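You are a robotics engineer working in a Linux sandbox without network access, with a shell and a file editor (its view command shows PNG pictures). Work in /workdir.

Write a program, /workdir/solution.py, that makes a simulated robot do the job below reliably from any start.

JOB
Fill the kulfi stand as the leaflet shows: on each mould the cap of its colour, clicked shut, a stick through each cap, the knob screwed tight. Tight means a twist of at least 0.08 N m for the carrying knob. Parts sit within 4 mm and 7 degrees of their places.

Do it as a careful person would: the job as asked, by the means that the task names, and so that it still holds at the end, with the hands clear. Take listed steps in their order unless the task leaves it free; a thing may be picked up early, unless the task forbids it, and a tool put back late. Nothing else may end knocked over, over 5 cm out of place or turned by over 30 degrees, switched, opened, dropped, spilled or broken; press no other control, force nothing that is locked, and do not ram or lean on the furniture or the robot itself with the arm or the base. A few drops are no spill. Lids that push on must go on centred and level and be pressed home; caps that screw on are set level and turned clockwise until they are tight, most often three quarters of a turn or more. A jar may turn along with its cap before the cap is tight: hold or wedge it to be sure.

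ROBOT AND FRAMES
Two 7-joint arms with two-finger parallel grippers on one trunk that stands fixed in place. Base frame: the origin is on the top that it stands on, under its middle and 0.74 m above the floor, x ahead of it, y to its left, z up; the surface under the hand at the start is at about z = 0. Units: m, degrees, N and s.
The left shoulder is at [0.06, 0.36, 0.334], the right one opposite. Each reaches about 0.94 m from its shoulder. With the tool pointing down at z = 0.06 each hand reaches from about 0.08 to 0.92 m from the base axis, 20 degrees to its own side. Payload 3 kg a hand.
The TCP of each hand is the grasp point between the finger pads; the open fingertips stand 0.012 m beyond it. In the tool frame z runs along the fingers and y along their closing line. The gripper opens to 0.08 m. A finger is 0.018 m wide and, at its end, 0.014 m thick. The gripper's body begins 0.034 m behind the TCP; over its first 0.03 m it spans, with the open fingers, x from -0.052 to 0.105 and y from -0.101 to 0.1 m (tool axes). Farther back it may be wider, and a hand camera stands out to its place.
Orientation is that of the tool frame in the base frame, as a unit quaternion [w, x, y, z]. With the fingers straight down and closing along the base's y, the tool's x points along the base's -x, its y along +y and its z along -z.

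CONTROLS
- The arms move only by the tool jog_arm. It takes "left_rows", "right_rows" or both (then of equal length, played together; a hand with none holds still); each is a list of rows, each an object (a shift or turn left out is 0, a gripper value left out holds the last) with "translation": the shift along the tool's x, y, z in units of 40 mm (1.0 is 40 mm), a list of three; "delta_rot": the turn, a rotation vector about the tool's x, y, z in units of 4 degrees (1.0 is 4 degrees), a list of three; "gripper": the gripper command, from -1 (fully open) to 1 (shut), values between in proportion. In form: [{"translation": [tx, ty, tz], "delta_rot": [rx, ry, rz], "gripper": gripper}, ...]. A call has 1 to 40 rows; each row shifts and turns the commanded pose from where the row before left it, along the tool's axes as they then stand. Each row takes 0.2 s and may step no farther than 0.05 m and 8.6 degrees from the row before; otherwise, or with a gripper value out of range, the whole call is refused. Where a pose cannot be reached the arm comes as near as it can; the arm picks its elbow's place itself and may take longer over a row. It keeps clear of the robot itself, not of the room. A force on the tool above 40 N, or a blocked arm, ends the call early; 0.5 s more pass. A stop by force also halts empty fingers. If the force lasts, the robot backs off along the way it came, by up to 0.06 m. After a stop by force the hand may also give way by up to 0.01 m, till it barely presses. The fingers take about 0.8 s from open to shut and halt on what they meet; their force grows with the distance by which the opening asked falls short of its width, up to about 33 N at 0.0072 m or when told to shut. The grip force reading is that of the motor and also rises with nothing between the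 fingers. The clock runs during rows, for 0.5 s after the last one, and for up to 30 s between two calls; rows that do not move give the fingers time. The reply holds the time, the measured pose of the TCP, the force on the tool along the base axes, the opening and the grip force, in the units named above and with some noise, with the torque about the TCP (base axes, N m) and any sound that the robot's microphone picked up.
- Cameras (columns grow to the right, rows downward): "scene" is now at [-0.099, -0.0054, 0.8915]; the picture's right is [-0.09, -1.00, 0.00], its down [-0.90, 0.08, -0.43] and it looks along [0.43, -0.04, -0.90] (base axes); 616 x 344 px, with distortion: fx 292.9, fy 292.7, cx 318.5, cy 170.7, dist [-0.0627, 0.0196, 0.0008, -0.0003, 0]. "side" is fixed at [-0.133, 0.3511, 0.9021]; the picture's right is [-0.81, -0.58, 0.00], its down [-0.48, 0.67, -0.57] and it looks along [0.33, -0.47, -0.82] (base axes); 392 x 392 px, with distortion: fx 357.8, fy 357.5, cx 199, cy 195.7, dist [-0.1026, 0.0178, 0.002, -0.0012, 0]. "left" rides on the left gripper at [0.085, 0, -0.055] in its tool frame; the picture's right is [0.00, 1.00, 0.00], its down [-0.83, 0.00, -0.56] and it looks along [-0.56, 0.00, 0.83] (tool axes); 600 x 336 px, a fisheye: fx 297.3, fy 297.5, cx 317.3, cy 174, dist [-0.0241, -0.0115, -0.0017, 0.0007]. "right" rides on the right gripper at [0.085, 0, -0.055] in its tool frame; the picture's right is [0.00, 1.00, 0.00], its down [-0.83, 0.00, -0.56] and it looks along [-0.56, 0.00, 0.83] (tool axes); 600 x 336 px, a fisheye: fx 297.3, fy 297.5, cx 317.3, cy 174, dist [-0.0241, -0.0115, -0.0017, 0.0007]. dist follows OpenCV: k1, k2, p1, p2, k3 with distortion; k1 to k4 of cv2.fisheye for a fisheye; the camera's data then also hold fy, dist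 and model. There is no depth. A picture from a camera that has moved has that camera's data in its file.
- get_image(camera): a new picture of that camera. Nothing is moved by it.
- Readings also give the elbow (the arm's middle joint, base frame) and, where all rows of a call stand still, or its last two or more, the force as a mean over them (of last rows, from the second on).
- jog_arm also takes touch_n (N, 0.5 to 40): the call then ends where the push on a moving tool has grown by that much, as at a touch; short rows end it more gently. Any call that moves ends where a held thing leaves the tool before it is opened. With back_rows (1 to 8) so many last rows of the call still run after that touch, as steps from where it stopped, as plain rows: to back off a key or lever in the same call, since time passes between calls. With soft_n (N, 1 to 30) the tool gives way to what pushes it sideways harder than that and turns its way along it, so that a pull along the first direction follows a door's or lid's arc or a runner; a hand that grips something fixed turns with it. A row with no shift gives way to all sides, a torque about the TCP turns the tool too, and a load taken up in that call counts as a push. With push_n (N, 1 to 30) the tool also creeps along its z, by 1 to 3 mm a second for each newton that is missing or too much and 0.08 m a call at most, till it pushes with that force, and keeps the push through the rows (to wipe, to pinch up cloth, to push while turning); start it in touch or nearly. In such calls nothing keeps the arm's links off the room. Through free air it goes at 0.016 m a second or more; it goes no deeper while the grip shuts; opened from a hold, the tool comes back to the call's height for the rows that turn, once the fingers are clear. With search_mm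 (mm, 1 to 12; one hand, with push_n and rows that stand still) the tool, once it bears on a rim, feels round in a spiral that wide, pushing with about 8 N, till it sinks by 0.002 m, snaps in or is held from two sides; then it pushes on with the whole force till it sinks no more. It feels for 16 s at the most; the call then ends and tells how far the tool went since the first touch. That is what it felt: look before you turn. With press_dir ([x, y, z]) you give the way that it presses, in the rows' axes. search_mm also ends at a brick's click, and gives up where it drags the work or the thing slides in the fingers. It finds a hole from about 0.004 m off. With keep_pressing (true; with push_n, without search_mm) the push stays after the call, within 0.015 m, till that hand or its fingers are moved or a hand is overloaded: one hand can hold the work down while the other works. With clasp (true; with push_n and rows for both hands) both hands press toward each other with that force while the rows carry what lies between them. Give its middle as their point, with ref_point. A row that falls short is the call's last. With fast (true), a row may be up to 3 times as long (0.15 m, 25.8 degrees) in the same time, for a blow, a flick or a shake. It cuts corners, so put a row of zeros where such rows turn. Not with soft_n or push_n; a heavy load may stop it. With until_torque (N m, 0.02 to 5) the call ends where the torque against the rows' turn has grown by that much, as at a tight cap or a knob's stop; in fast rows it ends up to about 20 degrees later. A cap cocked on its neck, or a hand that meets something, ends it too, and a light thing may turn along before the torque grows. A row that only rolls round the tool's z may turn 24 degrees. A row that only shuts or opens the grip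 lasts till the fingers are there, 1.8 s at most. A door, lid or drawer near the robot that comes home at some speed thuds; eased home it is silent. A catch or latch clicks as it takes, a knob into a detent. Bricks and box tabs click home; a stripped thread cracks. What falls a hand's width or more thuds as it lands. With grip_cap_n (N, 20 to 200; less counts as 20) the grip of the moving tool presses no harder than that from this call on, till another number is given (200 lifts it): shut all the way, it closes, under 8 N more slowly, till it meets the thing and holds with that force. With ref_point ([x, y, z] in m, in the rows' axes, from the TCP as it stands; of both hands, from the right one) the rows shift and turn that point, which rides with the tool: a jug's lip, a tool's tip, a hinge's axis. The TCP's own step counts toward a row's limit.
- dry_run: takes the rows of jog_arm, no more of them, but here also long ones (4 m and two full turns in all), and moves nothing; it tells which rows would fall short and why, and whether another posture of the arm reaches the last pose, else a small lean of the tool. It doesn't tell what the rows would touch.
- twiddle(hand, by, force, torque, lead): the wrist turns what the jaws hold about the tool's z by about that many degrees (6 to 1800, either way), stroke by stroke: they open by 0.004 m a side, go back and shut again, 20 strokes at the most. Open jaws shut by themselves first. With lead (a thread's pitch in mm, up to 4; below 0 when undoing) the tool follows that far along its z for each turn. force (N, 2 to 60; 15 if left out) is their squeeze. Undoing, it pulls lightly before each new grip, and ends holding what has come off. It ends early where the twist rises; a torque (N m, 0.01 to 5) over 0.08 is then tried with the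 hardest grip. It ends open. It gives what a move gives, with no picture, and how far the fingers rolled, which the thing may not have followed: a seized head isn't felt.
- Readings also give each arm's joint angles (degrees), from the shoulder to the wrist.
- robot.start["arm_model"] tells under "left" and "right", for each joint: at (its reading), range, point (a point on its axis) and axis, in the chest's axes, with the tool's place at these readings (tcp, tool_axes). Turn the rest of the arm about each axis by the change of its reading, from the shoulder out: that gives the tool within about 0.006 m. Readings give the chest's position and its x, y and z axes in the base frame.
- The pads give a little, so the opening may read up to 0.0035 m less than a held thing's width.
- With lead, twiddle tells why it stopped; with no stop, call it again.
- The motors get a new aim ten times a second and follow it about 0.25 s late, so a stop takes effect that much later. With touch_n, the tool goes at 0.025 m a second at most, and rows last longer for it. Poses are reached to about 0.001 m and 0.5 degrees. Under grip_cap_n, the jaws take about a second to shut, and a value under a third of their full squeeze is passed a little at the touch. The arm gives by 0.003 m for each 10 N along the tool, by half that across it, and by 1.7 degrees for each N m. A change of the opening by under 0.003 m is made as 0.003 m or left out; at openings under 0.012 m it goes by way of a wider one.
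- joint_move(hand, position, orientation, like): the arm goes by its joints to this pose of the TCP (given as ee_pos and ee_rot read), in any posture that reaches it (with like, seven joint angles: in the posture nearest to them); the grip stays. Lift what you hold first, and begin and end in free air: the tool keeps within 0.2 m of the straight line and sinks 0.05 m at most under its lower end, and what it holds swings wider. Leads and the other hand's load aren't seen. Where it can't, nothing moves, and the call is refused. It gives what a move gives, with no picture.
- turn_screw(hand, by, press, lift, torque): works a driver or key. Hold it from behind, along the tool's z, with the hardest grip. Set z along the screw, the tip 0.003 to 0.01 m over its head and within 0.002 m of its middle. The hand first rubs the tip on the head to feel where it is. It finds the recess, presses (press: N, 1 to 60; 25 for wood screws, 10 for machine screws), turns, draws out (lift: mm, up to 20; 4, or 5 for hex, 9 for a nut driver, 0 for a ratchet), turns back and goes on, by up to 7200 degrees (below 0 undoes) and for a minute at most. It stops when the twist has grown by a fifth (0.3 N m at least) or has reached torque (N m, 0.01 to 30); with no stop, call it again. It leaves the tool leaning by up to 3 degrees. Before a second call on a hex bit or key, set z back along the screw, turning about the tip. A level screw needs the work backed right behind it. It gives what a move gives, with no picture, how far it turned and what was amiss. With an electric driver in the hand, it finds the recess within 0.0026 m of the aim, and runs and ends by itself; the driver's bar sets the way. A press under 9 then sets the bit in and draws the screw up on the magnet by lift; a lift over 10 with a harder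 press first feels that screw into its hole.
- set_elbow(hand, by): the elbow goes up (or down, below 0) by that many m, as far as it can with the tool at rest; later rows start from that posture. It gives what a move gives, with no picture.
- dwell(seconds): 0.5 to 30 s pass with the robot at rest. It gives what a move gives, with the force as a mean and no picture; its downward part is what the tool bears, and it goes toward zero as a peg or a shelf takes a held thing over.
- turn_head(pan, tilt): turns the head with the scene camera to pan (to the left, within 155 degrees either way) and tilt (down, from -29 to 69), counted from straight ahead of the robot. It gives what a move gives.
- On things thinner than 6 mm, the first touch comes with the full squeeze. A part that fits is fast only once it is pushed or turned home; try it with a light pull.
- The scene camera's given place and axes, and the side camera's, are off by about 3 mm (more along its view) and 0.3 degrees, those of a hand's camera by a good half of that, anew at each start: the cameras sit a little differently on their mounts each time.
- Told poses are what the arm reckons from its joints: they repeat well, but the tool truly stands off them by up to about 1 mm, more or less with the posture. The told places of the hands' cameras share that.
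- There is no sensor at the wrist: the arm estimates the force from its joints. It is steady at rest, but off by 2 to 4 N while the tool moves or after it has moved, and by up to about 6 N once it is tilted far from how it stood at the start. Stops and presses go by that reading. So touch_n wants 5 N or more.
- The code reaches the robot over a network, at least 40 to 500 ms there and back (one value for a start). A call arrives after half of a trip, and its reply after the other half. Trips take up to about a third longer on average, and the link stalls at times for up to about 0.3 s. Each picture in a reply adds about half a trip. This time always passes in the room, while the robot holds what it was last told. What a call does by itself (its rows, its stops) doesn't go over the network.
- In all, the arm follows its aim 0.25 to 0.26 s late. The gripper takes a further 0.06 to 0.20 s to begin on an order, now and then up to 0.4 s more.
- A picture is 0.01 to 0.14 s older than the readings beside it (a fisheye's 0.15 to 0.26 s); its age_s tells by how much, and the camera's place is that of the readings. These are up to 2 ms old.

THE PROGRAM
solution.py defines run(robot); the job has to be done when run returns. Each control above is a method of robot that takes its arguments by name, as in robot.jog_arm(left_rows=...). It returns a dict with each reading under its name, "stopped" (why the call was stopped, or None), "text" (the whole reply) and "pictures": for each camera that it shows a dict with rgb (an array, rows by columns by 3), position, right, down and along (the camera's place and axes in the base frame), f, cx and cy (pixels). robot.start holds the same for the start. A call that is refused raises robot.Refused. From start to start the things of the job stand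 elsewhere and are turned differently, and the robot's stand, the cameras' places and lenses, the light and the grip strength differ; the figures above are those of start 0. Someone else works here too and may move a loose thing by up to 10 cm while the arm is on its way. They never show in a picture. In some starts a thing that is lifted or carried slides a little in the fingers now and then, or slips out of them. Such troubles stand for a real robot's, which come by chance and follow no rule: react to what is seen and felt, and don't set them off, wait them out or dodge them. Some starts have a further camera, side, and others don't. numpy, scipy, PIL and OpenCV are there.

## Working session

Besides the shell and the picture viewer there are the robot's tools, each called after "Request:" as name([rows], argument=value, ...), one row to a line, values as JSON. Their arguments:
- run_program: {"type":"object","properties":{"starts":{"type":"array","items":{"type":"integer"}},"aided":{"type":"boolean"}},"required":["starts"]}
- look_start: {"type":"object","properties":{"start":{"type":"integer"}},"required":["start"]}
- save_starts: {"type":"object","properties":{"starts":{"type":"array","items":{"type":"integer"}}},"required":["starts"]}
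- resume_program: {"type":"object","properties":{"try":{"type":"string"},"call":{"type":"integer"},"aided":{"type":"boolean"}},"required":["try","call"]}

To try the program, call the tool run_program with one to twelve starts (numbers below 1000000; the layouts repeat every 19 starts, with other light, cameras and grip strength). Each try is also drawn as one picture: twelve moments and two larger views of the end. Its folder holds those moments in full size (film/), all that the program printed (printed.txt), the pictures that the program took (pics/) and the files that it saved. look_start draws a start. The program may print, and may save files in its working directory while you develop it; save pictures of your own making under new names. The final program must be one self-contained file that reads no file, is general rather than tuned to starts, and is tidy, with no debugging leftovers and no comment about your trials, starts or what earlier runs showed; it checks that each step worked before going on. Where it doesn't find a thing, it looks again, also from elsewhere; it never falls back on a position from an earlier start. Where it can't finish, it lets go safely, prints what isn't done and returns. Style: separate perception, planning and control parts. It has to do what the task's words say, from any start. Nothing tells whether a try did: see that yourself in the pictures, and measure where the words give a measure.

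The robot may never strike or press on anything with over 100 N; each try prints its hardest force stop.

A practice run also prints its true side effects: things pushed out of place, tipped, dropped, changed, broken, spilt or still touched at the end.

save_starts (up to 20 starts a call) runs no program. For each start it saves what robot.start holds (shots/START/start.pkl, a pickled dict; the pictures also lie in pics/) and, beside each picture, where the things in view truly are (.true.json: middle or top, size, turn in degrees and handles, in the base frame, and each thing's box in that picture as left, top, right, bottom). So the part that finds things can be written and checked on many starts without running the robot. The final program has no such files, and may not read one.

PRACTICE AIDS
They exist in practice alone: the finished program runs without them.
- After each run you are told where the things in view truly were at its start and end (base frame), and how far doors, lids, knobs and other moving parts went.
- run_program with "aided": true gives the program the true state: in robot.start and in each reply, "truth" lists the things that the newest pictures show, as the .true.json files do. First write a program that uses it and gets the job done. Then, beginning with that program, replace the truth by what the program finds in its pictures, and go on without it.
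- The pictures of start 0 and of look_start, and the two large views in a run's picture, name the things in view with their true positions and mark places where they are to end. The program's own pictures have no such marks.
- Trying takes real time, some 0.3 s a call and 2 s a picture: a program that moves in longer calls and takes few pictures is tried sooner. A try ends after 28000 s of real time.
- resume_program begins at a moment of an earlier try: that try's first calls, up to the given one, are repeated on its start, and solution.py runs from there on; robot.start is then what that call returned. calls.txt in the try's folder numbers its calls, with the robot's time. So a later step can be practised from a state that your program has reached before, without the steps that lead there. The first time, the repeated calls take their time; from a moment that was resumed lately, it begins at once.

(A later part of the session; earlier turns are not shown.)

View /workdir/dev/mont_right0.png

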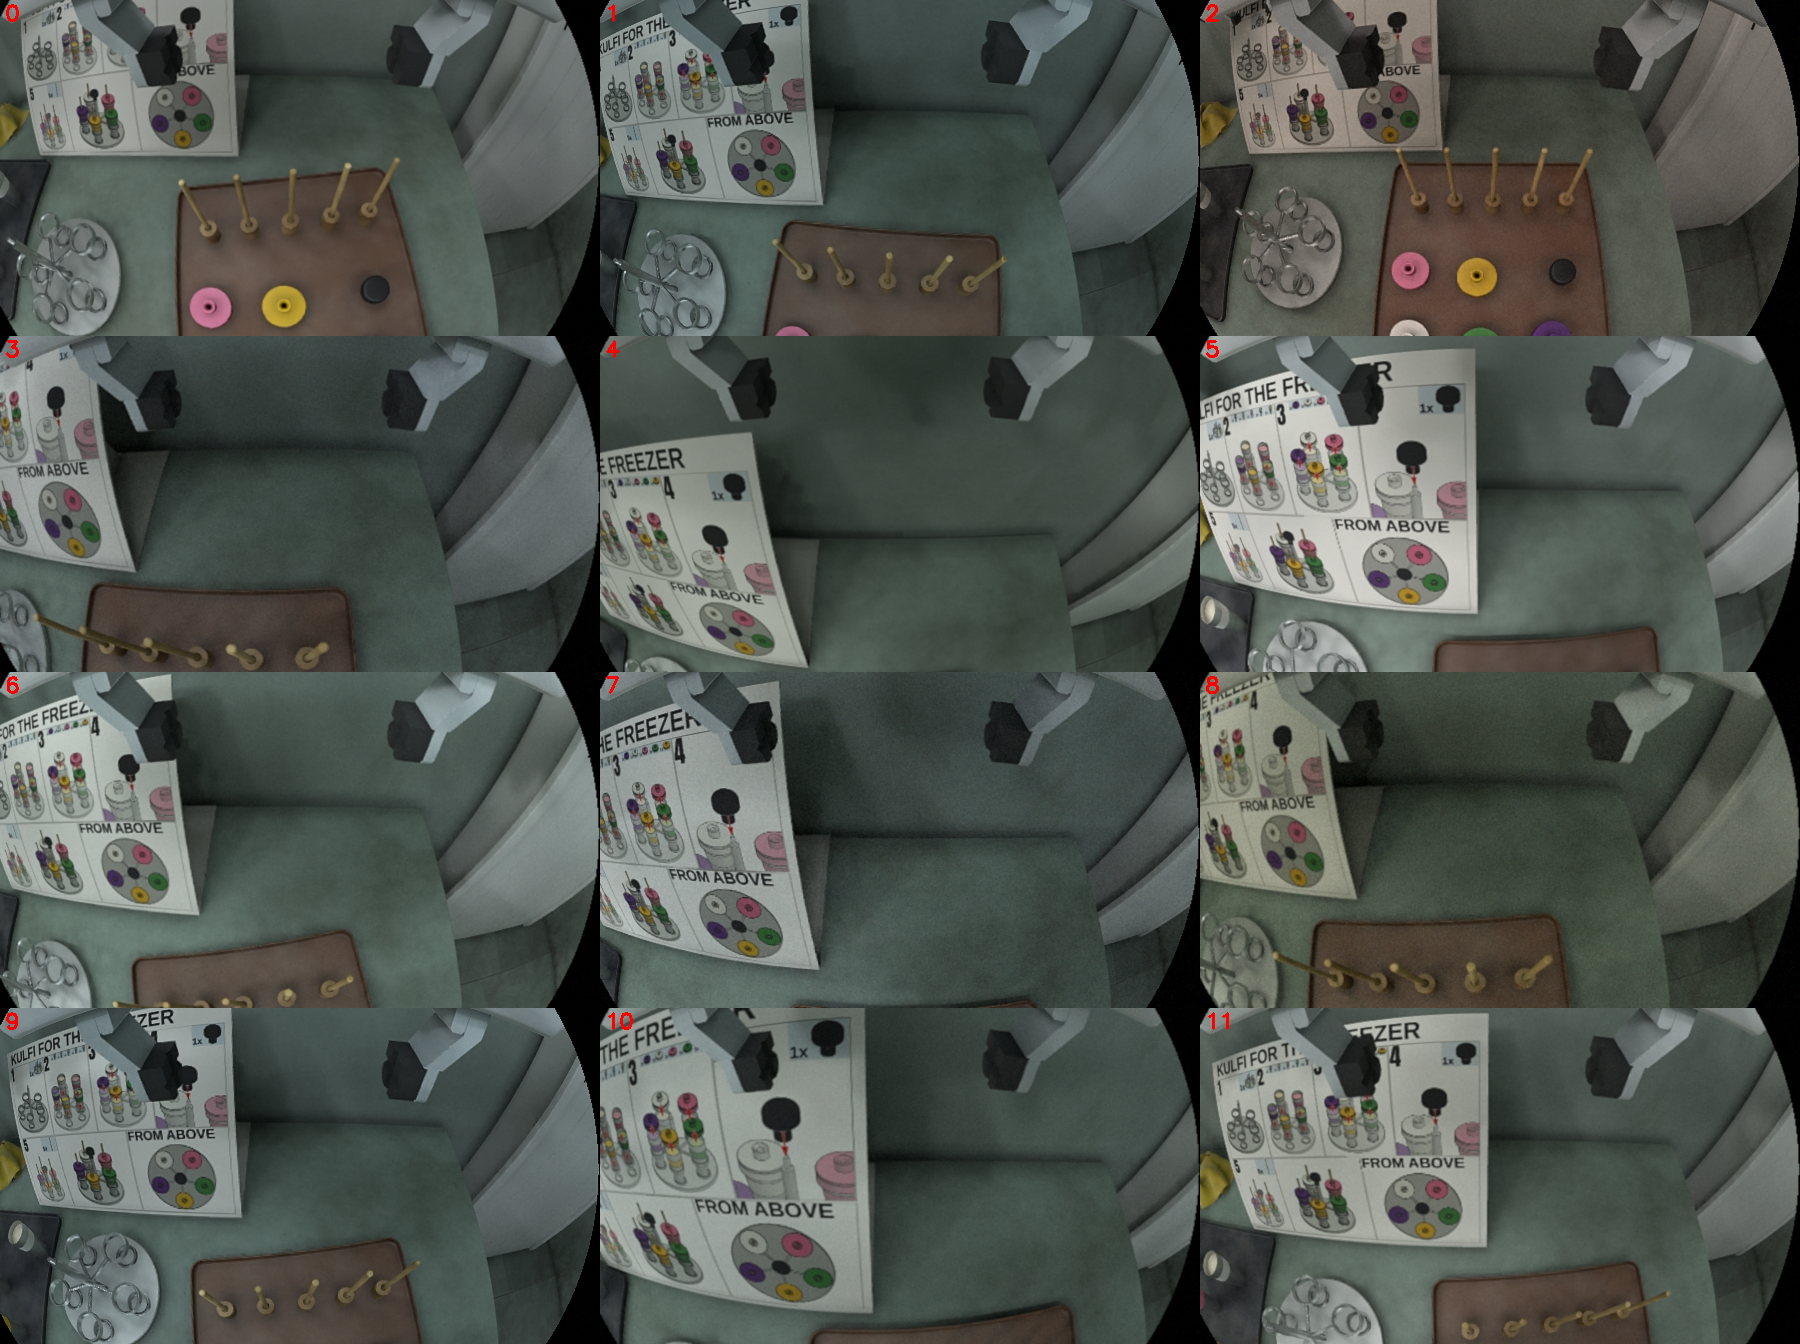

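View /workdir/runs/002_start7/pics/000_scene.png

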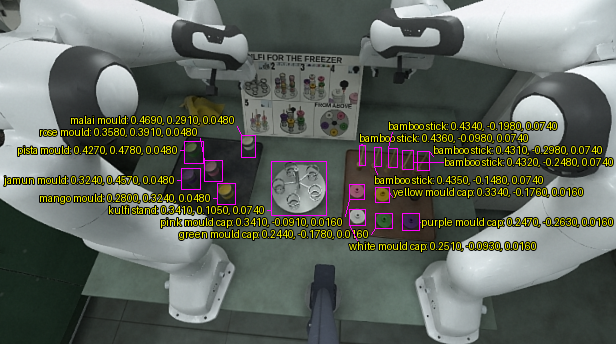

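View /workdir/dev/mont_left0.png

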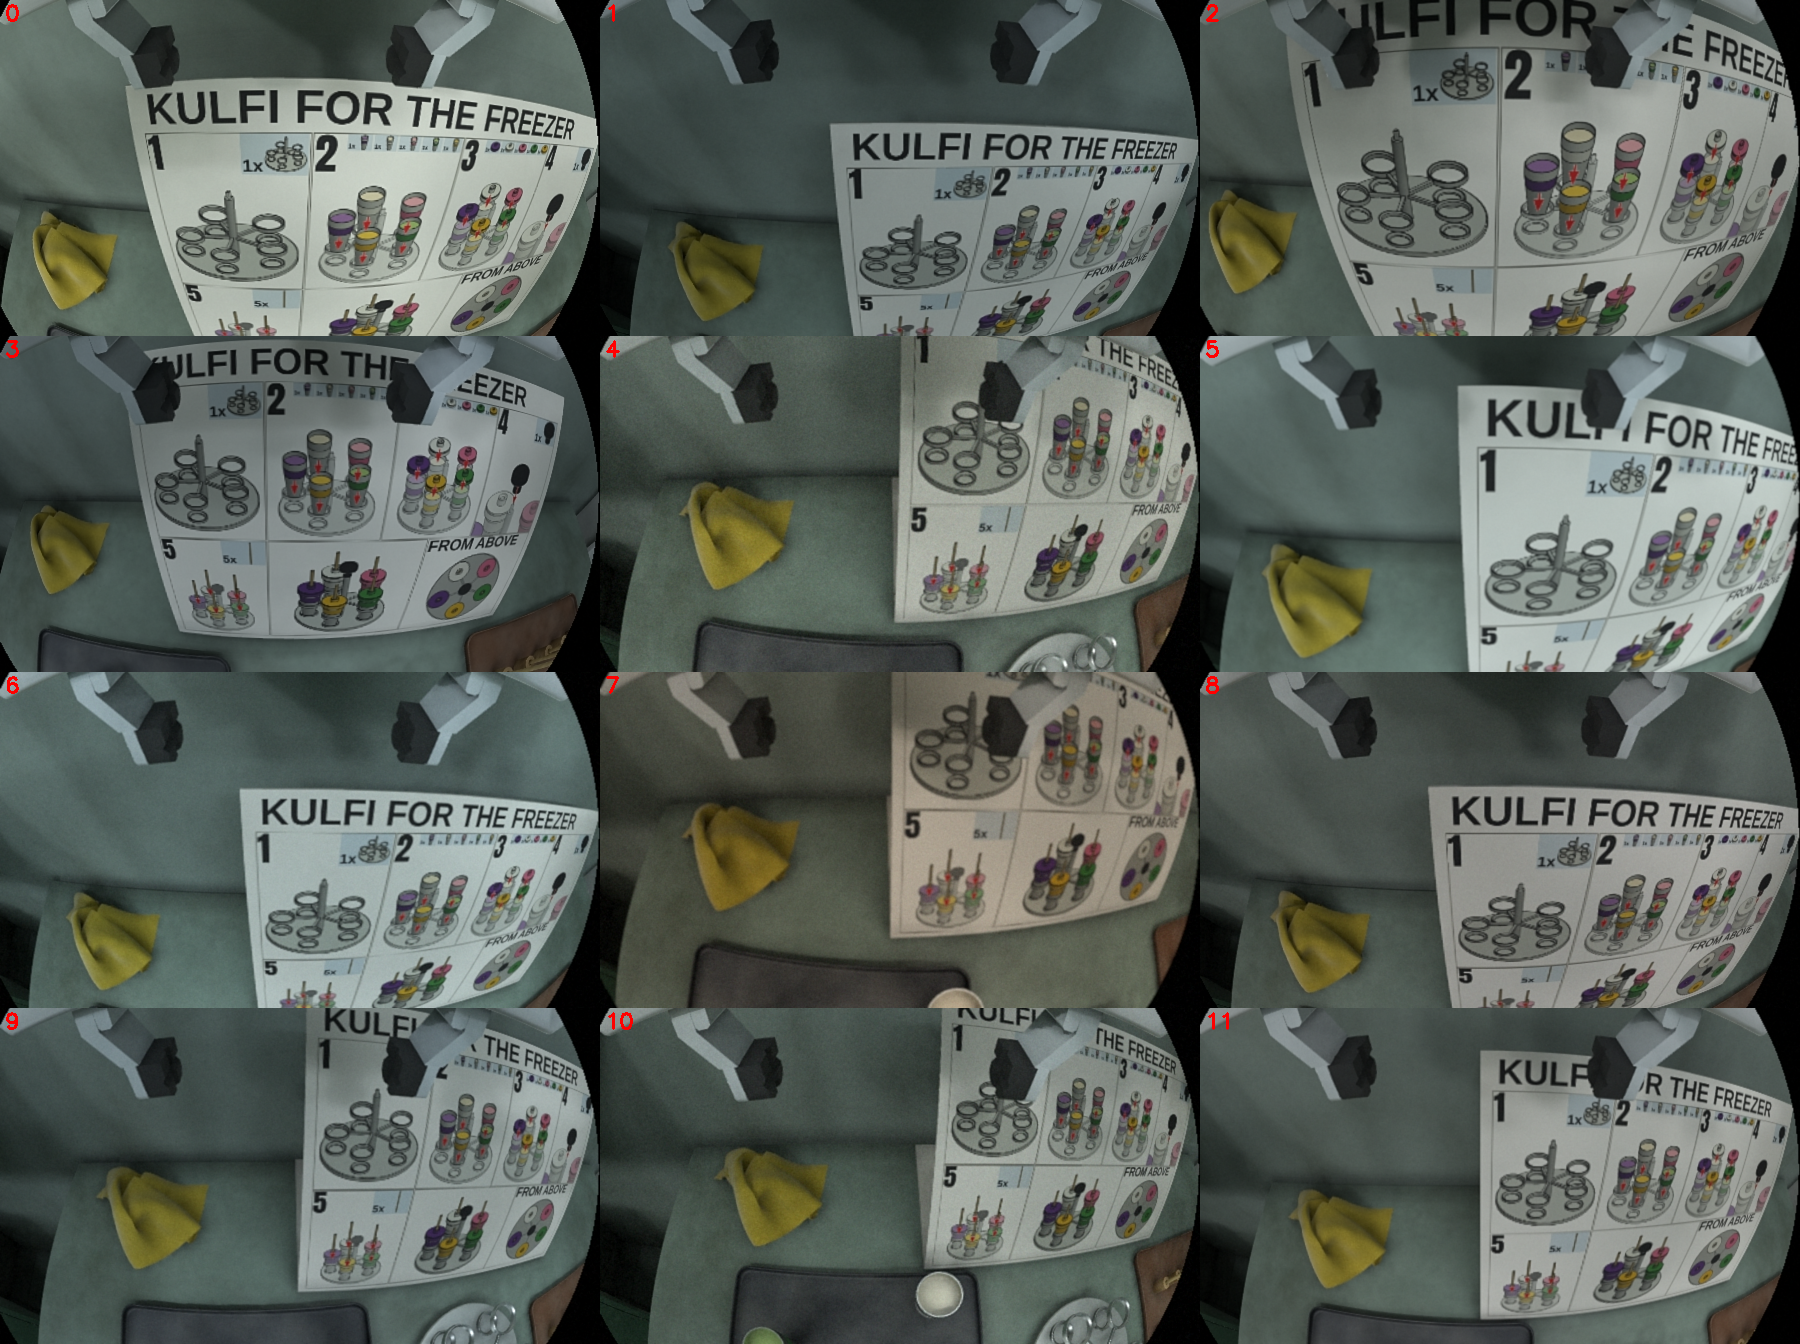

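```bash
cd /workdir; python3 - <<'E'
import pickle, numpy as np
np.set_printoptions(precision=4,suppress=True,linewidth=200)
for i in range(19):
    d=pickle.load(open(f'shots/{i}/start.pkl','rb'))
    p=d['pictures']
    s=p['scene']; l=p['left']; r=p['right']
    print(i,s['position'],s['f'],s['cx'],s['cy'],'| L',l['f'],l['cx'],l['cy'],l['dist'],l['position']-d['left_ee_pos'],'| R',r['f'],r['cx'],r['position']-d['right_ee_pos'], p['side']['position'])
E
```

```text
0 [-0.099  -0.0054  0.8915] 292.9 318.5 170.7 | L 297.3 317.3 174.0 [-0.0241 -0.0115 -0.0017  0.0007] [-0.0852  0.      0.056 ] | R 297.3 317.3 [-0.0851  0.0004  0.0537] [-0.133   0.3511  0.9021]
1 [-0.0979 -0.0084  0.8927] 266.4 318.5 170.7 | L 297.3 317.3 174.0 [-0.0241 -0.0115 -0.0017  0.0007] [-0.085   0.      0.0562] | R 297.3 317.3 [-0.0849 -0.0004  0.0535] [-0.0202  0.0212  1.0472]
2 [-0.0931 -0.0061  0.8971] 266.0 318.5 170.7 | L 297.3 317.3 174.0 [-0.0241 -0.0115 -0.0017  0.0007] [-0.0854 -0.0001  0.0565] | R 297.3 317.3 [-0.0855  0.      0.0533] [0.0663 0.0005 1.1246]
3 [-0.0942 -0.0002  0.8958] 301.4 318.5 170.7 | L 297.3 317.3 174.0 [-0.0241 -0.0115 -0.0017  0.0007] [-0.0849 -0.0005  0.0561] | R 297.3 317.3 [-0.0852 -0.0003  0.0535] [-0.0168 -0.0225  1.0113]
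4 [-0.0962 -0.0048  0.894 ] 294.6 318.5 170.7 | L 297.3 317.3 174.0 [-0.0241 -0.0115 -0.0017  0.0007] [-0.0849 -0.0002  0.0562] | R 297.3 317.3 [-0.0853 -0.0004  0.0536] [ 0.0404 -0.0269  1.0996]
5 [-0.0903  0.0192  0.903 ] 233.5 318.5 170.7 | L 297.3 317.3 174.0 [-0.0241 -0.0115 -0.0017  0.0007] [-0.085  -0.0002  0.0557] | R 297.3 317.3 [-0.0849 -0.0005  0.0538] [0.2242 0.0694 1.1542]
6 [-0.094   0.0033  0.896 ] 267.9 318.5 170.7 | L 297.3 317.3 174.0 [-0.0241 -0.0115 -0.0017  0.0007] [-0.0853 -0.0003  0.056 ] | R 297.3 317.3 [-0.0853 -0.0004  0.0534] [-0.0144 -0.1495  1.0872]
7 [-0.0936  0.0049  0.8965] 292.0 318.5 170.7 | L 297.3 317.3 174.0 [-0.0241 -0.0115 -0.0017  0.0007] [-0.0848  0.0003  0.0564] | R 297.3 317.3 [-0.0849 -0.0001  0.0534] [0.1346 0.1269 1.0581]
8 [-0.0997 -0.0153  0.8923] 250.0 318.5 170.7 | L 297.3 317.3 174.0 [-0.0241 -0.0115 -0.0017  0.0007] [-0.0851  0.      0.0566] | R 297.3 317.3 [-0.0851 -0.0001  0.053 ] [0.1148 0.0255 1.0777]
9 [-0.0977 -0.0092  0.893 ] 263.8 318.5 170.7 | L 297.3 317.3 174.0 [-0.0241 -0.0115 -0.0017  0.0007] [-0.0852 -0.0001  0.0559] | R 297.3 317.3 [-0.0848  0.0001  0.0536] [0.0085 0.0298 1.0637]
10 [-0.0963  0.0047  0.8938] 315.6 318.5 170.7 | L 297.3 317.3 174.0 [-0.0241 -0.0115 -0.0017  0.0007] [-0.085   0.0003  0.0561] | R 297.3 317.3 [-0.0848 -0.0001  0.0533] [0.1378 0.038  1.0588]
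11 [-0.0968  0.0082  0.8937] 312.2 318.5 170.7 | L 297.3 317.3 174.0 [-0.0241 -0.0115 -0.0017  0.0007] [-0.0856  0.      0.0558] | R 297.3 317.3 [-0.0849 -0.0001  0.0541] [0.0092 0.1057 1.0561]
12 [-0.0906  0.0224  0.9037] 262.3 318.5 170.7 | L 297.3 317.3 174.0 [-0.0241 -0.0115 -0.0017  0.0007] [-0.0855 -0.0003  0.0562] | R 297.3 317.3 [-0.0854  0.0002  0.0534] [ 0.092  -0.0072  1.076 ]
13 [-0.0931  0.0062  0.8971] 304.3 318.5 170.7 | L 297.3 317.3 174.0 [-0.0241 -0.0115 -0.0017  0.0007] [-0.0854  0.0002  0.0561] | R 297.3 317.3 [-0.0852  0.0003  0.0533] [0.0704 0.0744 1.0519]
14 [-0.0985 -0.0123  0.8927] 294.6 318.5 170.7 | L 297.3 317.3 174.0 [-0.0241 -0.0115 -0.0017  0.0007] [-0.0851 -0.0003  0.0561] | R 297.3 317.3 [-0.0854 -0.0001  0.0537] [ 0.1229 -0.0448  1.0929]
15 [-0.0949 -0.0059  0.8953] 224.3 318.5 170.7 | L 297.3 317.3 174.0 [-0.0241 -0.0115 -0.0017  0.0007] [-0.0854  0.0002  0.0563] | R 297.3 317.3 [-0.0847 -0.0002  0.0531] [ 0.0688 -0.0151  1.1206]
16 [-0.0991  0.0144  0.8926] 295.0 318.5 170.7 | L 297.3 317.3 174.0 [-0.0241 -0.0115 -0.0017  0.0007] [-0.0851  0.0001  0.0568] | R 297.3 317.3 [-0.085   0.0002  0.0531] [ 0.1039 -0.1519  1.0195]
17 [-0.0958  0.004   0.8943] 292.4 318.5 170.7 | L 297.3 317.3 174.0 [-0.0241 -0.0115 -0.0017  0.0007] [-0.0849 -0.0002  0.0562] | R 297.3 317.3 [-0.0851 -0.0004  0.0534] [0.0899 0.0389 1.0841]
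18 [-0.0975 -0.005   0.8928] 224.4 318.5 170.7 | L 297.3 317.3 174.0 [-0.0241 -0.0115 -0.0017  0.0007] [-0.0853  0.      0.0566] | R 297.3 317.3 [-0.0847  0.0003  0.0534] [ 0.0661 -0.0064  1.0932]
```

```bash
cd /workdir; cat > dev/xlib.py <<'E'
import numpy as np, pickle, time, os
from scipy.spatial.transform import Rotation as Rot
np.set_printoptions(precision=4,suppress=True,linewidth=200)
DOWN=np.diag([-1.,1.,-1.])
def orient(yaw,pitch=0.,roll=0.):
    return Rot.from_euler('z',yaw,degrees=True).as_matrix()@DOWN@Rot.from_euler('yx',[pitch,roll],degrees=True).as_matrix()
def q2m(q): return Rot.from_quat([q[1],q[2],q[3],q[0]]).as_matrix()
class X:
    def __init__(s,robot):
        s.r=robot; s.last=dict(robot.start); s.log=[]; s.yaw={'left':0.,'right':0.}
        for h in s.yaw:
            R=s.pose(h)[1]; s.yaw[h]=float(np.degrees(np.arctan2(-R[1,0],-R[0,0])))
    def upd(s,r):
        s.last.update({k:v for k,v in r.items() if k!='pictures'}); return r
    def pose(s,h): return np.array(s.last[h+'_ee_pos']),q2m(s.last[h+'_ee_rot'])
    def rows(s,h,p,yaw,pitch,roll,step,g):
        p0,R0=s.pose(h); p=np.array(p,float)
        y0=s.yaw[h]
        T0=(orient(y0).T@R0); T1=orient(yaw).T@orient(yaw,pitch,roll)
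        dv=Rot.from_matrix(T0.T@T1).as_rotvec()
        n=int(max(1,np.ceil(np.linalg.norm(p-p0)/step),np.ceil((abs(yaw-y0)+np.degrees(np.linalg.norm(dv)))/8.0)))
        rows=[];pp,RR=p0,R0
        for i in range(1,n+1):
            t=i/n
            pn=p0+(p-p0)*t; Rn=orient(y0+(yaw-y0)*t)@T0@Rot.from_rotvec(dv*t).as_matrix()
            row={'translation':list(map(float,RR.T@(pn-pp)/0.04)),'delta_rot':list(map(float,np.degrees(Rot.from_matrix(RR.T@Rn).as_rotvec())/4))}
            if g is not None: row['gripper']=float(g)
            rows.append(row); pp,RR=pn,Rn
        return rows
    def move(s,h,p,yaw=None,pitch=0.,roll=0.,step=0.04,g=None,quiet=False,**kw):
        if yaw is None: yaw=s.yaw[h]
        rows=s.rows(h,p,yaw,pitch,roll,step,g)
        for i in range(0,len(rows),40):
            r=s.upd(s.r.jog_arm(**{h+'_rows':rows[i:i+40]},**kw))
            if r['stopped']: break
        s.yaw[h]=yaw
        pe,Re=s.pose(h)
        if not quiet: print('move',h,np.array(p),round(yaw,1),pitch,'t',r['time_s'],'err mm',(pe-p)*1000,'deg',np.degrees(Rot.from_matrix(Re@orient(yaw,pitch,roll).T).as_rotvec()).round(2),'F',r[h+'_ft_force'],'w',r[h+'_gripper_width'],'q',r[h+'_joint angles'],r['stopped'],list(r.get('pictures',{})))
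        return r
    def grip(s,h,w,**kw):
        r=s.upd(s.r.jog_arm(**{h+'_rows':[{'gripper':float(np.clip(1-w/0.04,-1,1))}]},**kw))
        print('grip',w,'->',r[h+'_gripper_width'],r[h+'_finger_force'],r[h+'_ft_force'],r['time_s'],r['stopped']); return r
    def shot(s,cam,tag=''):
        r=s.upd(s.r.get_image(camera=cam)); p=dict(r['pictures'][cam]); p['tag']=tag; p['cam']=cam
        p['read']={k:v for k,v in s.last.items() if k not in('pictures','arm_model','text')}
        s.log.append(p); return p
    def save(s,name='log.pkl'): pickle.dump(s.log,open(name,'wb'))
def truth(robot,name): return [t for t in robot.start['truth'] if name in t['name']]
E
cat > dev/e1.py <<'E'
def run(robot):
    x=X(robot); print(os.getcwd()); print(type(robot.start['truth']))
    st=np.array(truth(robot,'stand')[0]['centre'])
    try:
        x.move('left',[0.40,0.25,0.32],0)
        r=x.move('left',[0.40,0.25,0.32],0); print(r['text']); print(list(r))
        p=x.shot('left'); print(x.last['text'])
        x.move('left',[0.36,0.2,0.25],0); x.shot('left')
        x.move('left',[st[0]+0.02,st[1],0.26],0); x.shot('left')
        x.move('left',[st[0]+0.02,st[1],0.19],0); x.shot('left')
        x.move('left',[st[0]-0.04,st[1],0.19],0); x.shot('left')
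        x.move('left',[st[0],st[1]+0.04,0.19],-90); x.shot('left')
        x.move('left',[st[0]+0.04,st[1],0.19],-180); x.shot('left')
        x.move('left',[st[0],st[1]+0.1,0.19],-90); x.shot('left')
        x.move('left',[0.303,0.115,0.16],0); x.shot('left')
        x.move('left',[0.303,0.115,0.115],0); x.shot('left')
        x.move('left',[0.26,0.115,0.115],0); x.shot('left')
        x.move('left',[0.26,0.115,0.25],0)
        x.move('left',[0.35,0.35,0.3],0)
        x.move('right',[0.33,-0.38,0.25],0); x.shot('right')
        x.move('right',[0.337,-0.384,0.2],90); x.shot('right')
        x.move('right',[0.30,-0.384,0.2],0);
        x.move('right',[0.30,-0.384,0.08],0); x.shot('right')
        x.move('right',[0.30,-0.47,0.07],0); x.shot('right')
        x.move('right',[0.30,-0.47,0.07],0,pitch=-25); x.shot('right')
        x.move('right',[0.30,-0.47,0.2],0)
        x.move('right',[0.44,-0.39,0.2],0); x.shot('right')
        x.move('right',[0.40,-0.39,0.17],0); x.shot('right')
        x.shot('scene'); x.shot('side')
    finally:
        x.save()
E
cat dev/xlib.py dev/e1.py > solution.py
```

```text
(no output)
```

Request:
run_program(starts=[0], aided=true)

```text
start 0: the program ran to its end; ended at 41 s after 43 calls; force stops 0; side effects: none; picture: runs/003_start0/film.png
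truly, at the start (base frame, m): kulfi stand middle [0.342, -0.079, 0.074], turned -169.0 degrees; mango mould middle [0.303, 0.115, 0.048], turned -90.0 degrees; bamboo stick middle [0.426, -0.292, 0.074], turned -83.0 degrees; pista mould middle [0.443, 0.275, 0.048], turned -90.0 degrees; bamboo stick middle [0.432, -0.341, 0.074], turned -83.0 degrees; rose mould middle [0.378, 0.185, 0.048], turned -90.0 degrees; bamboo stick middle [0.439, -0.391, 0.074], turned -83.0 degrees; malai mould middle [0.448, 0.115, 0.048], turned 121.0 degrees; bamboo stick middle [0.445, -0.441, 0.074], turned -83.0 degrees; jamun mould middle [0.164, 0.201, 0.044], turned 107.0 degrees; bamboo stick middle [0.451, -0.49, 0.074], turned -83.0 degrees; yellow mould cap middle [0.337, -0.384, 0.016], turned -83.0 degrees; green mould cap middle [0.248, -0.4, 0.016], turned -83.0 degrees; pink mould cap middle [0.331, -0.299, 0.016], turned -83.0 degrees; white mould cap middle [0.243, -0.315, 0.016], turned -83.0 degrees; purple mould cap middle [0.264, -0.483, 0.016], turned -83.0 degrees
truly, at the end (base frame, m): kulfi stand middle [0.342, -0.079, 0.074], turned -169.0 degrees; mango mould middle [0.303, 0.115, 0.048], turned -90.0 degrees; bamboo stick middle [0.426, -0.292, 0.074], turned -83.0 degrees; pista mould middle [0.443, 0.275, 0.048], turned -90.0 degrees; bamboo stick middle [0.432, -0.341, 0.074], turned -83.0 degrees; rose mould middle [0.378, 0.185, 0.048], turned -90.0 degrees; bamboo stick middle [0.439, -0.391, 0.074], turned -83.0 degrees; malai mould middle [0.448, 0.115, 0.048], turned 121.0 degrees; bamboo stick middle [0.445, -0.441, 0.074], turned -83.0 degrees; jamun mould middle [0.164, 0.201, 0.044], turned 107.0 degrees; bamboo stick middle [0.451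, -0.49, 0.074], turned -83.0 degrees; yellow mould cap middle [0.337, -0.384, 0.016], turned -83.0 degrees; green mould cap middle [0.248, -0.4, 0.016], turned -83.0 degrees; pink mould cap middle [0.331, -0.299, 0.016], turned -83.0 degrees; white mould cap middle [0.243, -0.315, 0.016], turned -83.0 degrees; purple mould cap middle [0.264, -0.483, 0.016], turned -83.0 degrees
8, 148.1, 4.8, 36.4, -42.6] None []
move left [0.303 0.115 0.16 ] 0 0.0 t 22.1 err mm [ 0.2  0.5 -0.4] deg [-0.11  0.   -0.34] F [-0.5, -0.8, 0.0] w 0.0799 q [13.1, -18.3, 37.1, 165.2, 21.6, 31.3, 29.7] None []
move left [0.303 0.115 0.115] 0 0.0 t 23.2 err mm [0.6 0.2 0.4] deg [0.34 0.23 0.11] F [1.1, 0.4, 0.9] w 0.0799 q [7.2, -7.1, 41.5, 165.6, 13.1, 20.6, 36.3] None []
move left [0.26  0.115 0.115] 0 0.0 t 24.3 err mm [-0.7 -0.2 -0.2] deg [-0.34 -0.46  0.34] F [1.4, -0.1, 0.3] w 0.0799 q [16.2, -12.2, 42.0, 170.7, 24.4, 19.4, 34.8] None []
move left [0.26  0.115 0.25 ] 0 0.0 t 26.0 err mm [ 0.4 -1.2  0.4] deg [ 0.11  0.34 -0.34] F [1.3, -0.8, -0.8] w 0.0799 q [22.4, -40.6, 30.9, 164.4, 24.4, 54.7, 31.8] None []
move left [0.35 0.35 0.3 ] 0 0.0 t 28.0 err mm [0.7 1.1 0.2] deg [-0.23  0.   -0.11] F [0.7, -1.1, 0.3] w 0.0799 q [0.0, -47.4, 1.6, 164.5, 1.6, 62.9, 0.3] None []
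move right [ 0.33 -0.38  0.25] 0 0.0 t 29.0 err mm [ 0.   0.2 -0.8] deg [ 0.    0.11 -0.23] F [1.6, -1.1, 2.7] w 0.0799 q [-4.0, -48.0, -0.3, 172.6, -0.2, 55.5, -3.8] None []
move right [ 0.337 -0.384  0.2  ] 90 0.0 t 32.1 err mm [-0.1 -0.2  0.5] deg [0.   0.16 0.32] F [0.2, -0.8, 1.3] w 0.0799 q [24.1, -44.6, -38.1, 173.7, -34.6, 49.7, -71.3] None []
move right [ 0.3   -0.384  0.2  ] 0 0.0 t 34.5 err mm [16.2 -0.2  0.3] deg [ 0.   -0.12 39.01] F [0.0, -1.4, 0.3] w 0.0799 q [43.2, -72.6, -62.8, 173.7, -61.4, 75.5, -1.5] None []
move right [ 0.3   -0.384  0.08 ] 0 0.0 t 35.2 err mm [ 16.2  -0.2 120.4] deg [ 0.   -0.12 39.01] F [-0.2, -1.3, 0.4] w 0.0799 q [43.2, -72.5, -62.8, 173.7, -61.3, 75.4, -1.6] None []
move right [ 0.3  -0.47  0.07] 0 0.0 t 36.2 err mm [ 16.1  85.8 130.4] deg [ 0.   -0.12 39.01] F [-0.1, -1.3, 0.3] w 0.0799 q [43.2, -72.6, -62.8, 173.7, -61.3, 75.4, -1.6] None []
move right [ 0.3  -0.47  0.07] 0 -25 t 37.1 err mm [ 16.1  85.8 130.4] deg [-8.51 23.9  38.37] F [-0.2, -1.2, 0.2] w 0.0799 q [43.2, -72.5, -62.8, 173.7, -61.3, 75.4, -1.6] None []
move right [ 0.3  -0.47  0.2 ] 0 0.0 t 38.0 err mm [16.1 85.8  0.4] deg [ 0.   -0.12 39.01] F [-0.2, -1.4, 0.4] w 0.0799 q [43.2, -72.5, -62.8, 173.7, -61.3, 75.4, -1.6] None []
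move right [ 0.44 -0.39  0.2 ] 0 0.0 t 39.6 err mm [ 0.5 -0.3  1.2] deg [ 0.    0.   -0.23] F [-1.4, 0.2, 0.5] w 0.0799 q [66.5, -50.6, -74.6, 153.2, -57.8, 61.7, 37.1] None []
move right [ 0.4  -0.39  0.17] 0 0.0 t 40.7 err mm [-0.4 -0.3 -0.8] deg [ 0.   -0.23  0.  ] F [0.7, 0.4, 1.7] w 0.0799 q [60.4, -51.4, -75.8, 161.0, -63.3, 58.0, 38.7] None []
```

```bash
cd /workdir; ls runs/003_start0 runs/003_start0/pics | head -60; cat runs/003_start0/printed.txt | head -60; head -20 runs/003_start0/calls.txt
```

```text
runs/003_start0:
calls.txt
film
film.png
log.pkl
pics
printed.txt
solution.py

runs/003_start0/pics:
000_left.json
000_left.png
000_right.json
000_right.png
000_scene.json
000_scene.png
000_side.json
000_side.png
003_left.json
003_left.png
005_left.json
005_left.png
008_left.json
008_left.png
010_left.json
010_left.png
012_left.json
012_left.png
015_left.json
015_left.png
017_left.json
017_left.png
020_left.json
020_left.png
022_left.json
022_left.png
024_left.json
024_left.png
027_left.json
027_left.png
031_right.json
031_right.png
034_right.json
034_right.png
037_right.json
037_right.png
039_right.json
039_right.png
041_right.json
041_right.png
045_right.json
045_right.png
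047_right.json
047_right.png
048_scene.json
048_scene.png
049_side.json
049_side.png
/workdir/runs/003_start0
<class 'list'>
move left [0.4  0.25 0.32] 0 0.0 t 2.6 err mm [-0.5  1.3  0. ] deg [-0.11 -0.23  0.  ] F [0.7, 0.5, -0.2] w 0.0799 q [17.0, -33.8, 0.7, 153.1, 0.5, 60.5, 17.3] None []
move left [0.4  0.25 0.32] 0 0.0 t 3.4 err mm [ 0.6 -0.6  0. ] deg [0.11 0.   0.  ] F [0.7, -0.1, 0.0] w 0.0799 q [17.0, -33.4, 0.9, 152.7, 0.5, 60.7, 17.5] None []
time_s: 3.4
left_ee_pos: [0.4006, 0.2494, 0.32]
left_ee_rot: [0.0, 0.0, 1.0, 0.001]
left_ft_force: [0.7, -0.1, 0.0]
left_torque: [0.02, 0.18, 0.09]
left_gripper_width: 0.0799
left_finger_force: 0.1
left_joint angles: [17.0, -33.4, 0.9, 152.7, 0.5, 60.7, 17.5]
left_elbow: [-0.0409, 0.3898, 0.6429]
right_ee_pos: [0.3846, -0.3826, 0.3068]
right_ee_rot: [-0.003, 0.002, 1.0, 0.001]
right_ft_force: [0.4, -0.5, 1.7]
right_torque: [0.03, 0.08, -0.14]
right_gripper_width: 0.0799
right_finger_force: 0.0
right_joint angles: [-3.9, -39.4, -0.2, 158.8, -0.1, 60.9, -3.7]
right_elbow: [-0.0772, -0.351, 0.631]
left joints allow a turn about the tool's z of: [280.0, -140.0]
chest position: [-0.0001, 0.0001, 0.3341]
chest axes: [[1.0, 0.0, 0.0], [0.0, 1.0, 0.0], [0.0, 0.0, 1.0]]
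head pan, tilt: [-5.1, 64.6]
['stopped', 'text', 'time_s', 'left_ee_pos', 'left_ee_rot', 'left_ft_force', 'left_torque', 'left_gripper_width', 'left_finger_force', 'left_joint angles', 'left_elbow', 'right_ee_pos', 'right_ee_rot', 'right_ft_force', 'right_torque', 'right_gripper_width', 'right_finger_force', 'right_joint angles', 'right_elbow', "left joints allow a turn about the tool's z of", 'chest position', 'chest axes', 'head pan, tilt', 'truth', 'pictures']
taken
move left [0.36 0.2  0.25] 0 0.0 t 4.7 err mm [-0.4 -0.2 -0.1] deg [0.11 0.   0.  ] F [0.7, 1.0, 0.4] w 0.0799 q [21.5, -31.1, 7.2, 162.0, 4.7, 49.0, 24.6] None []
move left [ 0.362 -0.079  0.26 ] 0 0.0 t 7.0 err mm [-0.2  0.2  1.1] deg [0.   0.23 0.11] F [0.6, 0.3, 0.5] w 0.0799 q [29.0, 2.5, 26.6, 126.9, -1.2, 51.0, 56.4] None []
move left [ 0.362 -0.079  0.19 ] 0 0.0 t 8.1 err mm [-0.1 -0.2 -0.2] deg [-0.11  0.23  0.11] F [-0.9, 0.2, -0.9] w 0.0799 q [29.7, 10.1, 25.7, 129.9, -6.3, 41.2, 60.0] None []
move left [ 0.302 -0.079  0.19 ] 0 0.0 t 9.2 err mm [-0.8  0.4  0.3] deg [-0.23 -0.34 -0.34] F [-0.4, -0.9, -0.8] w 0.0799 q [32.5, 4.8, 28.7, 136.8, -4.1, 38.8, 63.9] None []
move left [ 0.342 -0.039  0.19 ] -90 0.0 t 12.5 err mm [1.  0.5 0.4] deg [-0.    0.16  0.16] F [0.0, -0.2, 0.2] w 0.0799 q [24.7, 3.1, 29.8, 138.7, -2.2, 38.8, -33.7] None []
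move left [ 0.382 -0.079  0.19 ] -180 0.0 t 15.7 err mm [ 0.  -0.3 -0.4] deg [ 0.34  0.11 -0.23] F [0.1, -0.6, -0.3] w 0.0799 q [18.6, 13.4, 35.4, 127.1, -11.5, 42.9, -118.4] None []
move left [0.342 0.021 0.19 ] -90 0.0 t 18.9 err mm [-0.9 -0.   0. ] deg [-0.16 -0.16  0.49] F [0.4, -0.7, -0.2] w 0.0799 q [19.0, -5.5, 31.8, 148.1, 4.8, 36.4, -42.6] None []
move left [0.303 0.115 0.16 ] 0 0.0 t 22.1 err mm [ 0.2  0.5 -0.4] deg [-0.11  0.   -0.34] F [-0.5, -0.8, 0.0] w 0.0799 q [13.1, -18.3, 37.1, 165.2, 21.6, 31.3, 29.7] None []
move left [0.303 0.115 0.115] 0 0.0 t 23.2 err mm [0.6 0.2 0.4] deg [0.34 0.23 0.11] F [1.1, 0.4, 0.9] w 0.0799 q [7.2, -7.1, 41.5, 165.6, 13.1, 20.6, 36.3] None []
move left [0.26  0.115 0.115] 0 0.0 t 24.3 err mm [-0.7 -0.2 -0.2] deg [-0.34 -0.46  0.34] F [1.4, -0.1, 0.3] w 0.0799 q [16.2, -12.2, 42.0, 170.7, 24.4, 19.4, 34.8] None []
move left [0.26  0.115 0.25 ] 0 0.0 t 26.0 err mm [ 0.4 -1.2  0.4] deg [ 0.11  0.34 -0.34] F [1.3, -0.8, -0.8] w 0.0799 q [22.4, -40.6, 30.9, 164.4, 24.4, 54.7, 31.8] None []
move left [0.35 0.35 0.3 ] 0 0.0 t 28.0 err mm [0.7 1.1 0.2] deg [-0.23  0.   -0.11] F [0.7, -1.1, 0.3] w 0.0799 q [0.0, -47.4, 1.6, 164.5, 1.6, 62.9, 0.3] None []
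move right [ 0.33 -0.38  0.25] 0 0.0 t 29.0 err mm [ 0.   0.2 -0.8] deg [ 0.    0.11 -0.23] F [1.6, -1.1, 2.7] w 0.0799 q [-4.0, -48.0, -0.3, 172.6, -0.2, 55.5, -3.8] None []
move right [ 0.337 -0.384  0.2  ] 90 0.0 t 32.1 err mm [-0.1 -0.2  0.5] deg [0.   0.16 0.32] F [0.2, -0.8, 1.3] w 0.0799 q [24.1, -44.6, -38.1, 173.7, -34.6, 49.7, -71.3] None []
move right [ 0.3   -0.384  0.2  ] 0 0.0 t 34.5 err mm [16.2 -0.2  0.3] deg [ 0.   -0.12 39.01] F [0.0, -1.4, 0.3] w 0.0799 q [43.2, -72.6, -62.8, 173.7, -61.4, 75.5, -1.5] None []
move right [ 0.3   -0.384  0.08 ] 0 0.0 t 35.2 err mm [ 16.2  -0.2 120.4] deg [ 0.   -0.12 39.01] F [-0.2, -1.3, 0.4] w 0.0799 q [43.2, -72.5, -62.8, 173.7, -61.3, 75.4, -1.6] None []
move right [ 0.3  -0.47  0.07] 0 0.0 t 36.2 err mm [ 16.1  85.8 130.4] deg [ 0.   -0.12 39.01] F [-0.1, -1.3, 0.3] w 0.0799 q [43.2, -72.6, -62.8, 173.7, -61.3, 75.4, -1.6] None []
move right [ 0.3  -0.47  0.07] 0 -25 t 37.1 err mm [ 16.1  85.8 130.4] deg [-8.51 23.9  38.37] F [-0.2, -1.2, 0.2] w 0.0799 q [43.2, -72.5, -62.8, 173.7, -61.3, 75.4, -1.6] None []
move right [ 0.3  -0.47  0.2 ] 0 0.0 t 38.0 err mm [16.1 85.8  0.4] deg [ 0.   -0.12 39.01] F [-0.2, -1.4, 0.4] w 0.0799 q [43.2, -72.5, -62.8, 173.7, -61.3, 75.4, -1.6] None []
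move right [ 0.44 -0.39  0.2 ] 0 0.0 t 39.6 err mm [ 0.5 -0.3  1.2] deg [ 0.    0.   -0.23] F [-1.4, 0.2, 0.5] w 0.0799 q [66.5, -50.6, -74.6, 153.2, -57.8, 61.7, 37.1] None []
move right [ 0.4  -0.39  0.17] 0 0.0 t 40.7 err mm [-0.4 -0.3 -0.8] deg [ 0.   -0.23  0.  ] F [0.7, 0.4, 1.7] w 0.0799 q [60.4, -51.4, -75.8, 161.0, -63.3, 58.0, 38.7] None []
1 2.6 s jog_arm
2 3.4 s jog_arm
3 3.5 s get_image
4 4.7 s jog_arm
5 4.8 s get_image
6 7.0 s jog_arm
7 7.0 s get_image
8 8.1 s jog_arm
9 8.2 s get_image
10 9.2 s jog_arm
11 9.3 s get_image
12 12.5 s jog_arm
13 12.6 s get_image
14 15.7 s jog_arm
15 15.7 s get_image
16 18.9 s jog_arm
17 18.9 s get_image
18 22.1 s jog_arm
19 22.2 s get_image
20 23.2 s jog_arm
```

```bash
cd /workdir; cat > dev/sheet.py <<'E'
import cv2, numpy as np, sys, glob
def sheet(files,out,cols=2,scale=1.0,rot=True):
    ims=[]
    for f in files:
        im=cv2.imread(f)
        if rot and ('left' in f or 'right' in f): im=cv2.rotate(im,cv2.ROTATE_180)
        im=cv2.resize(im,(int(600*scale),int(336*scale)),interpolation=cv2.INTER_CUBIC)
        cv2.putText(im,f.split('/')[-1][:-4],(5,15),0,0.5,(0,0,255),1); ims.append(im)
    while len(ims)%cols: ims.append(np.zeros_like(ims[0]))
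    cv2.imwrite(out,np.vstack([np.hstack(ims[j:j+cols]) for j in range(0,len(ims),cols)]))
if __name__=='__main__':
    run=sys.argv[1]; cols=int(sys.argv[2]); scale=float(sys.argv[3])
    fs=[g for n in sys.argv[4:] for g in sorted(glob.glob(f'runs/{run}*/pics/{int(n):03d}_*.png'))]
    sheet(fs,'dev/a.png',cols,scale)
E
python3 dev/sheet.py 003 2 1.4 8 10 12 20 22 24
```

```text
(no output)
```

View /workdir/dev/a.png

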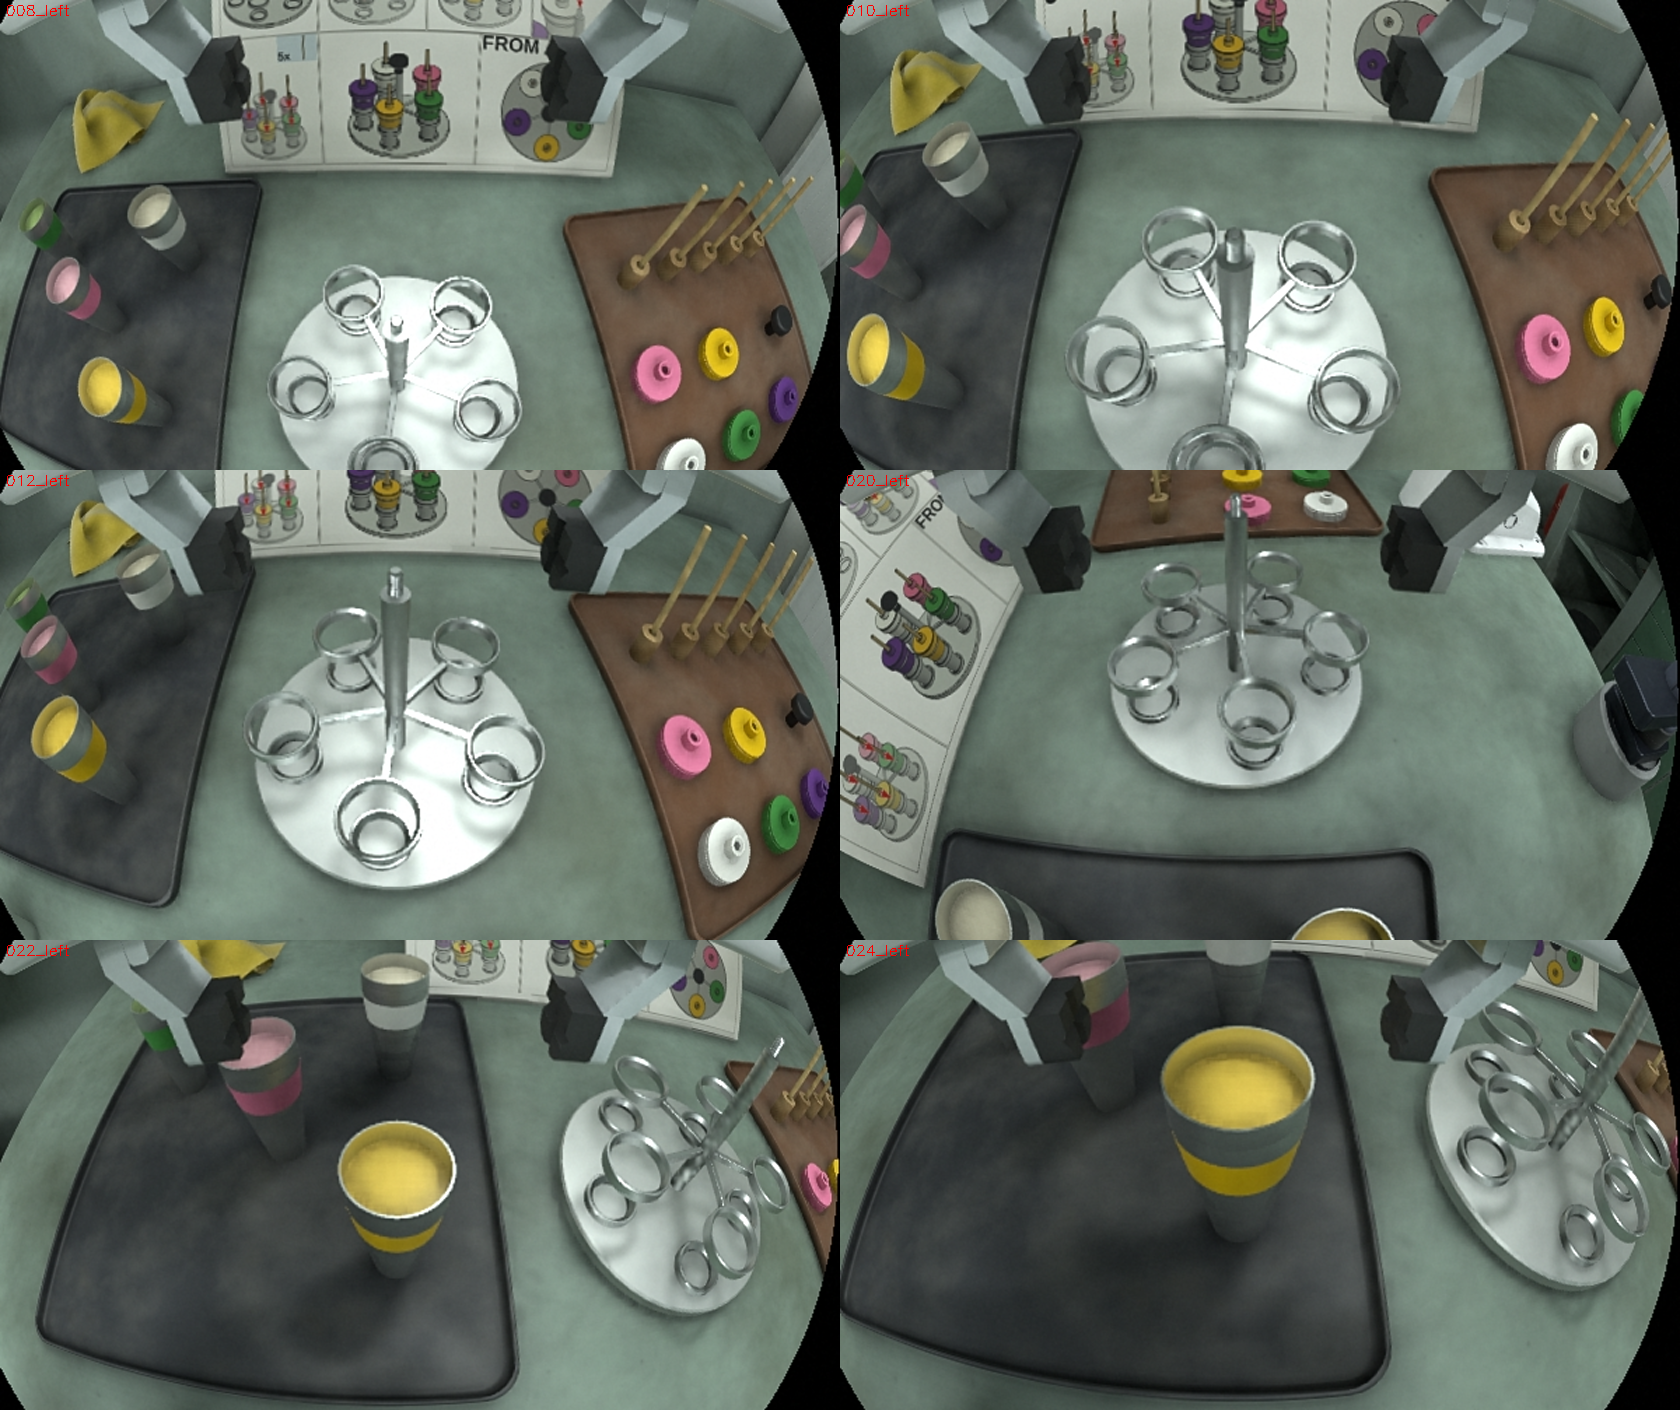

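```bash
cd /workdir; python3 dev/sheet.py 003 2 1.4 31 34 45 47
```

```text
(no output)
```

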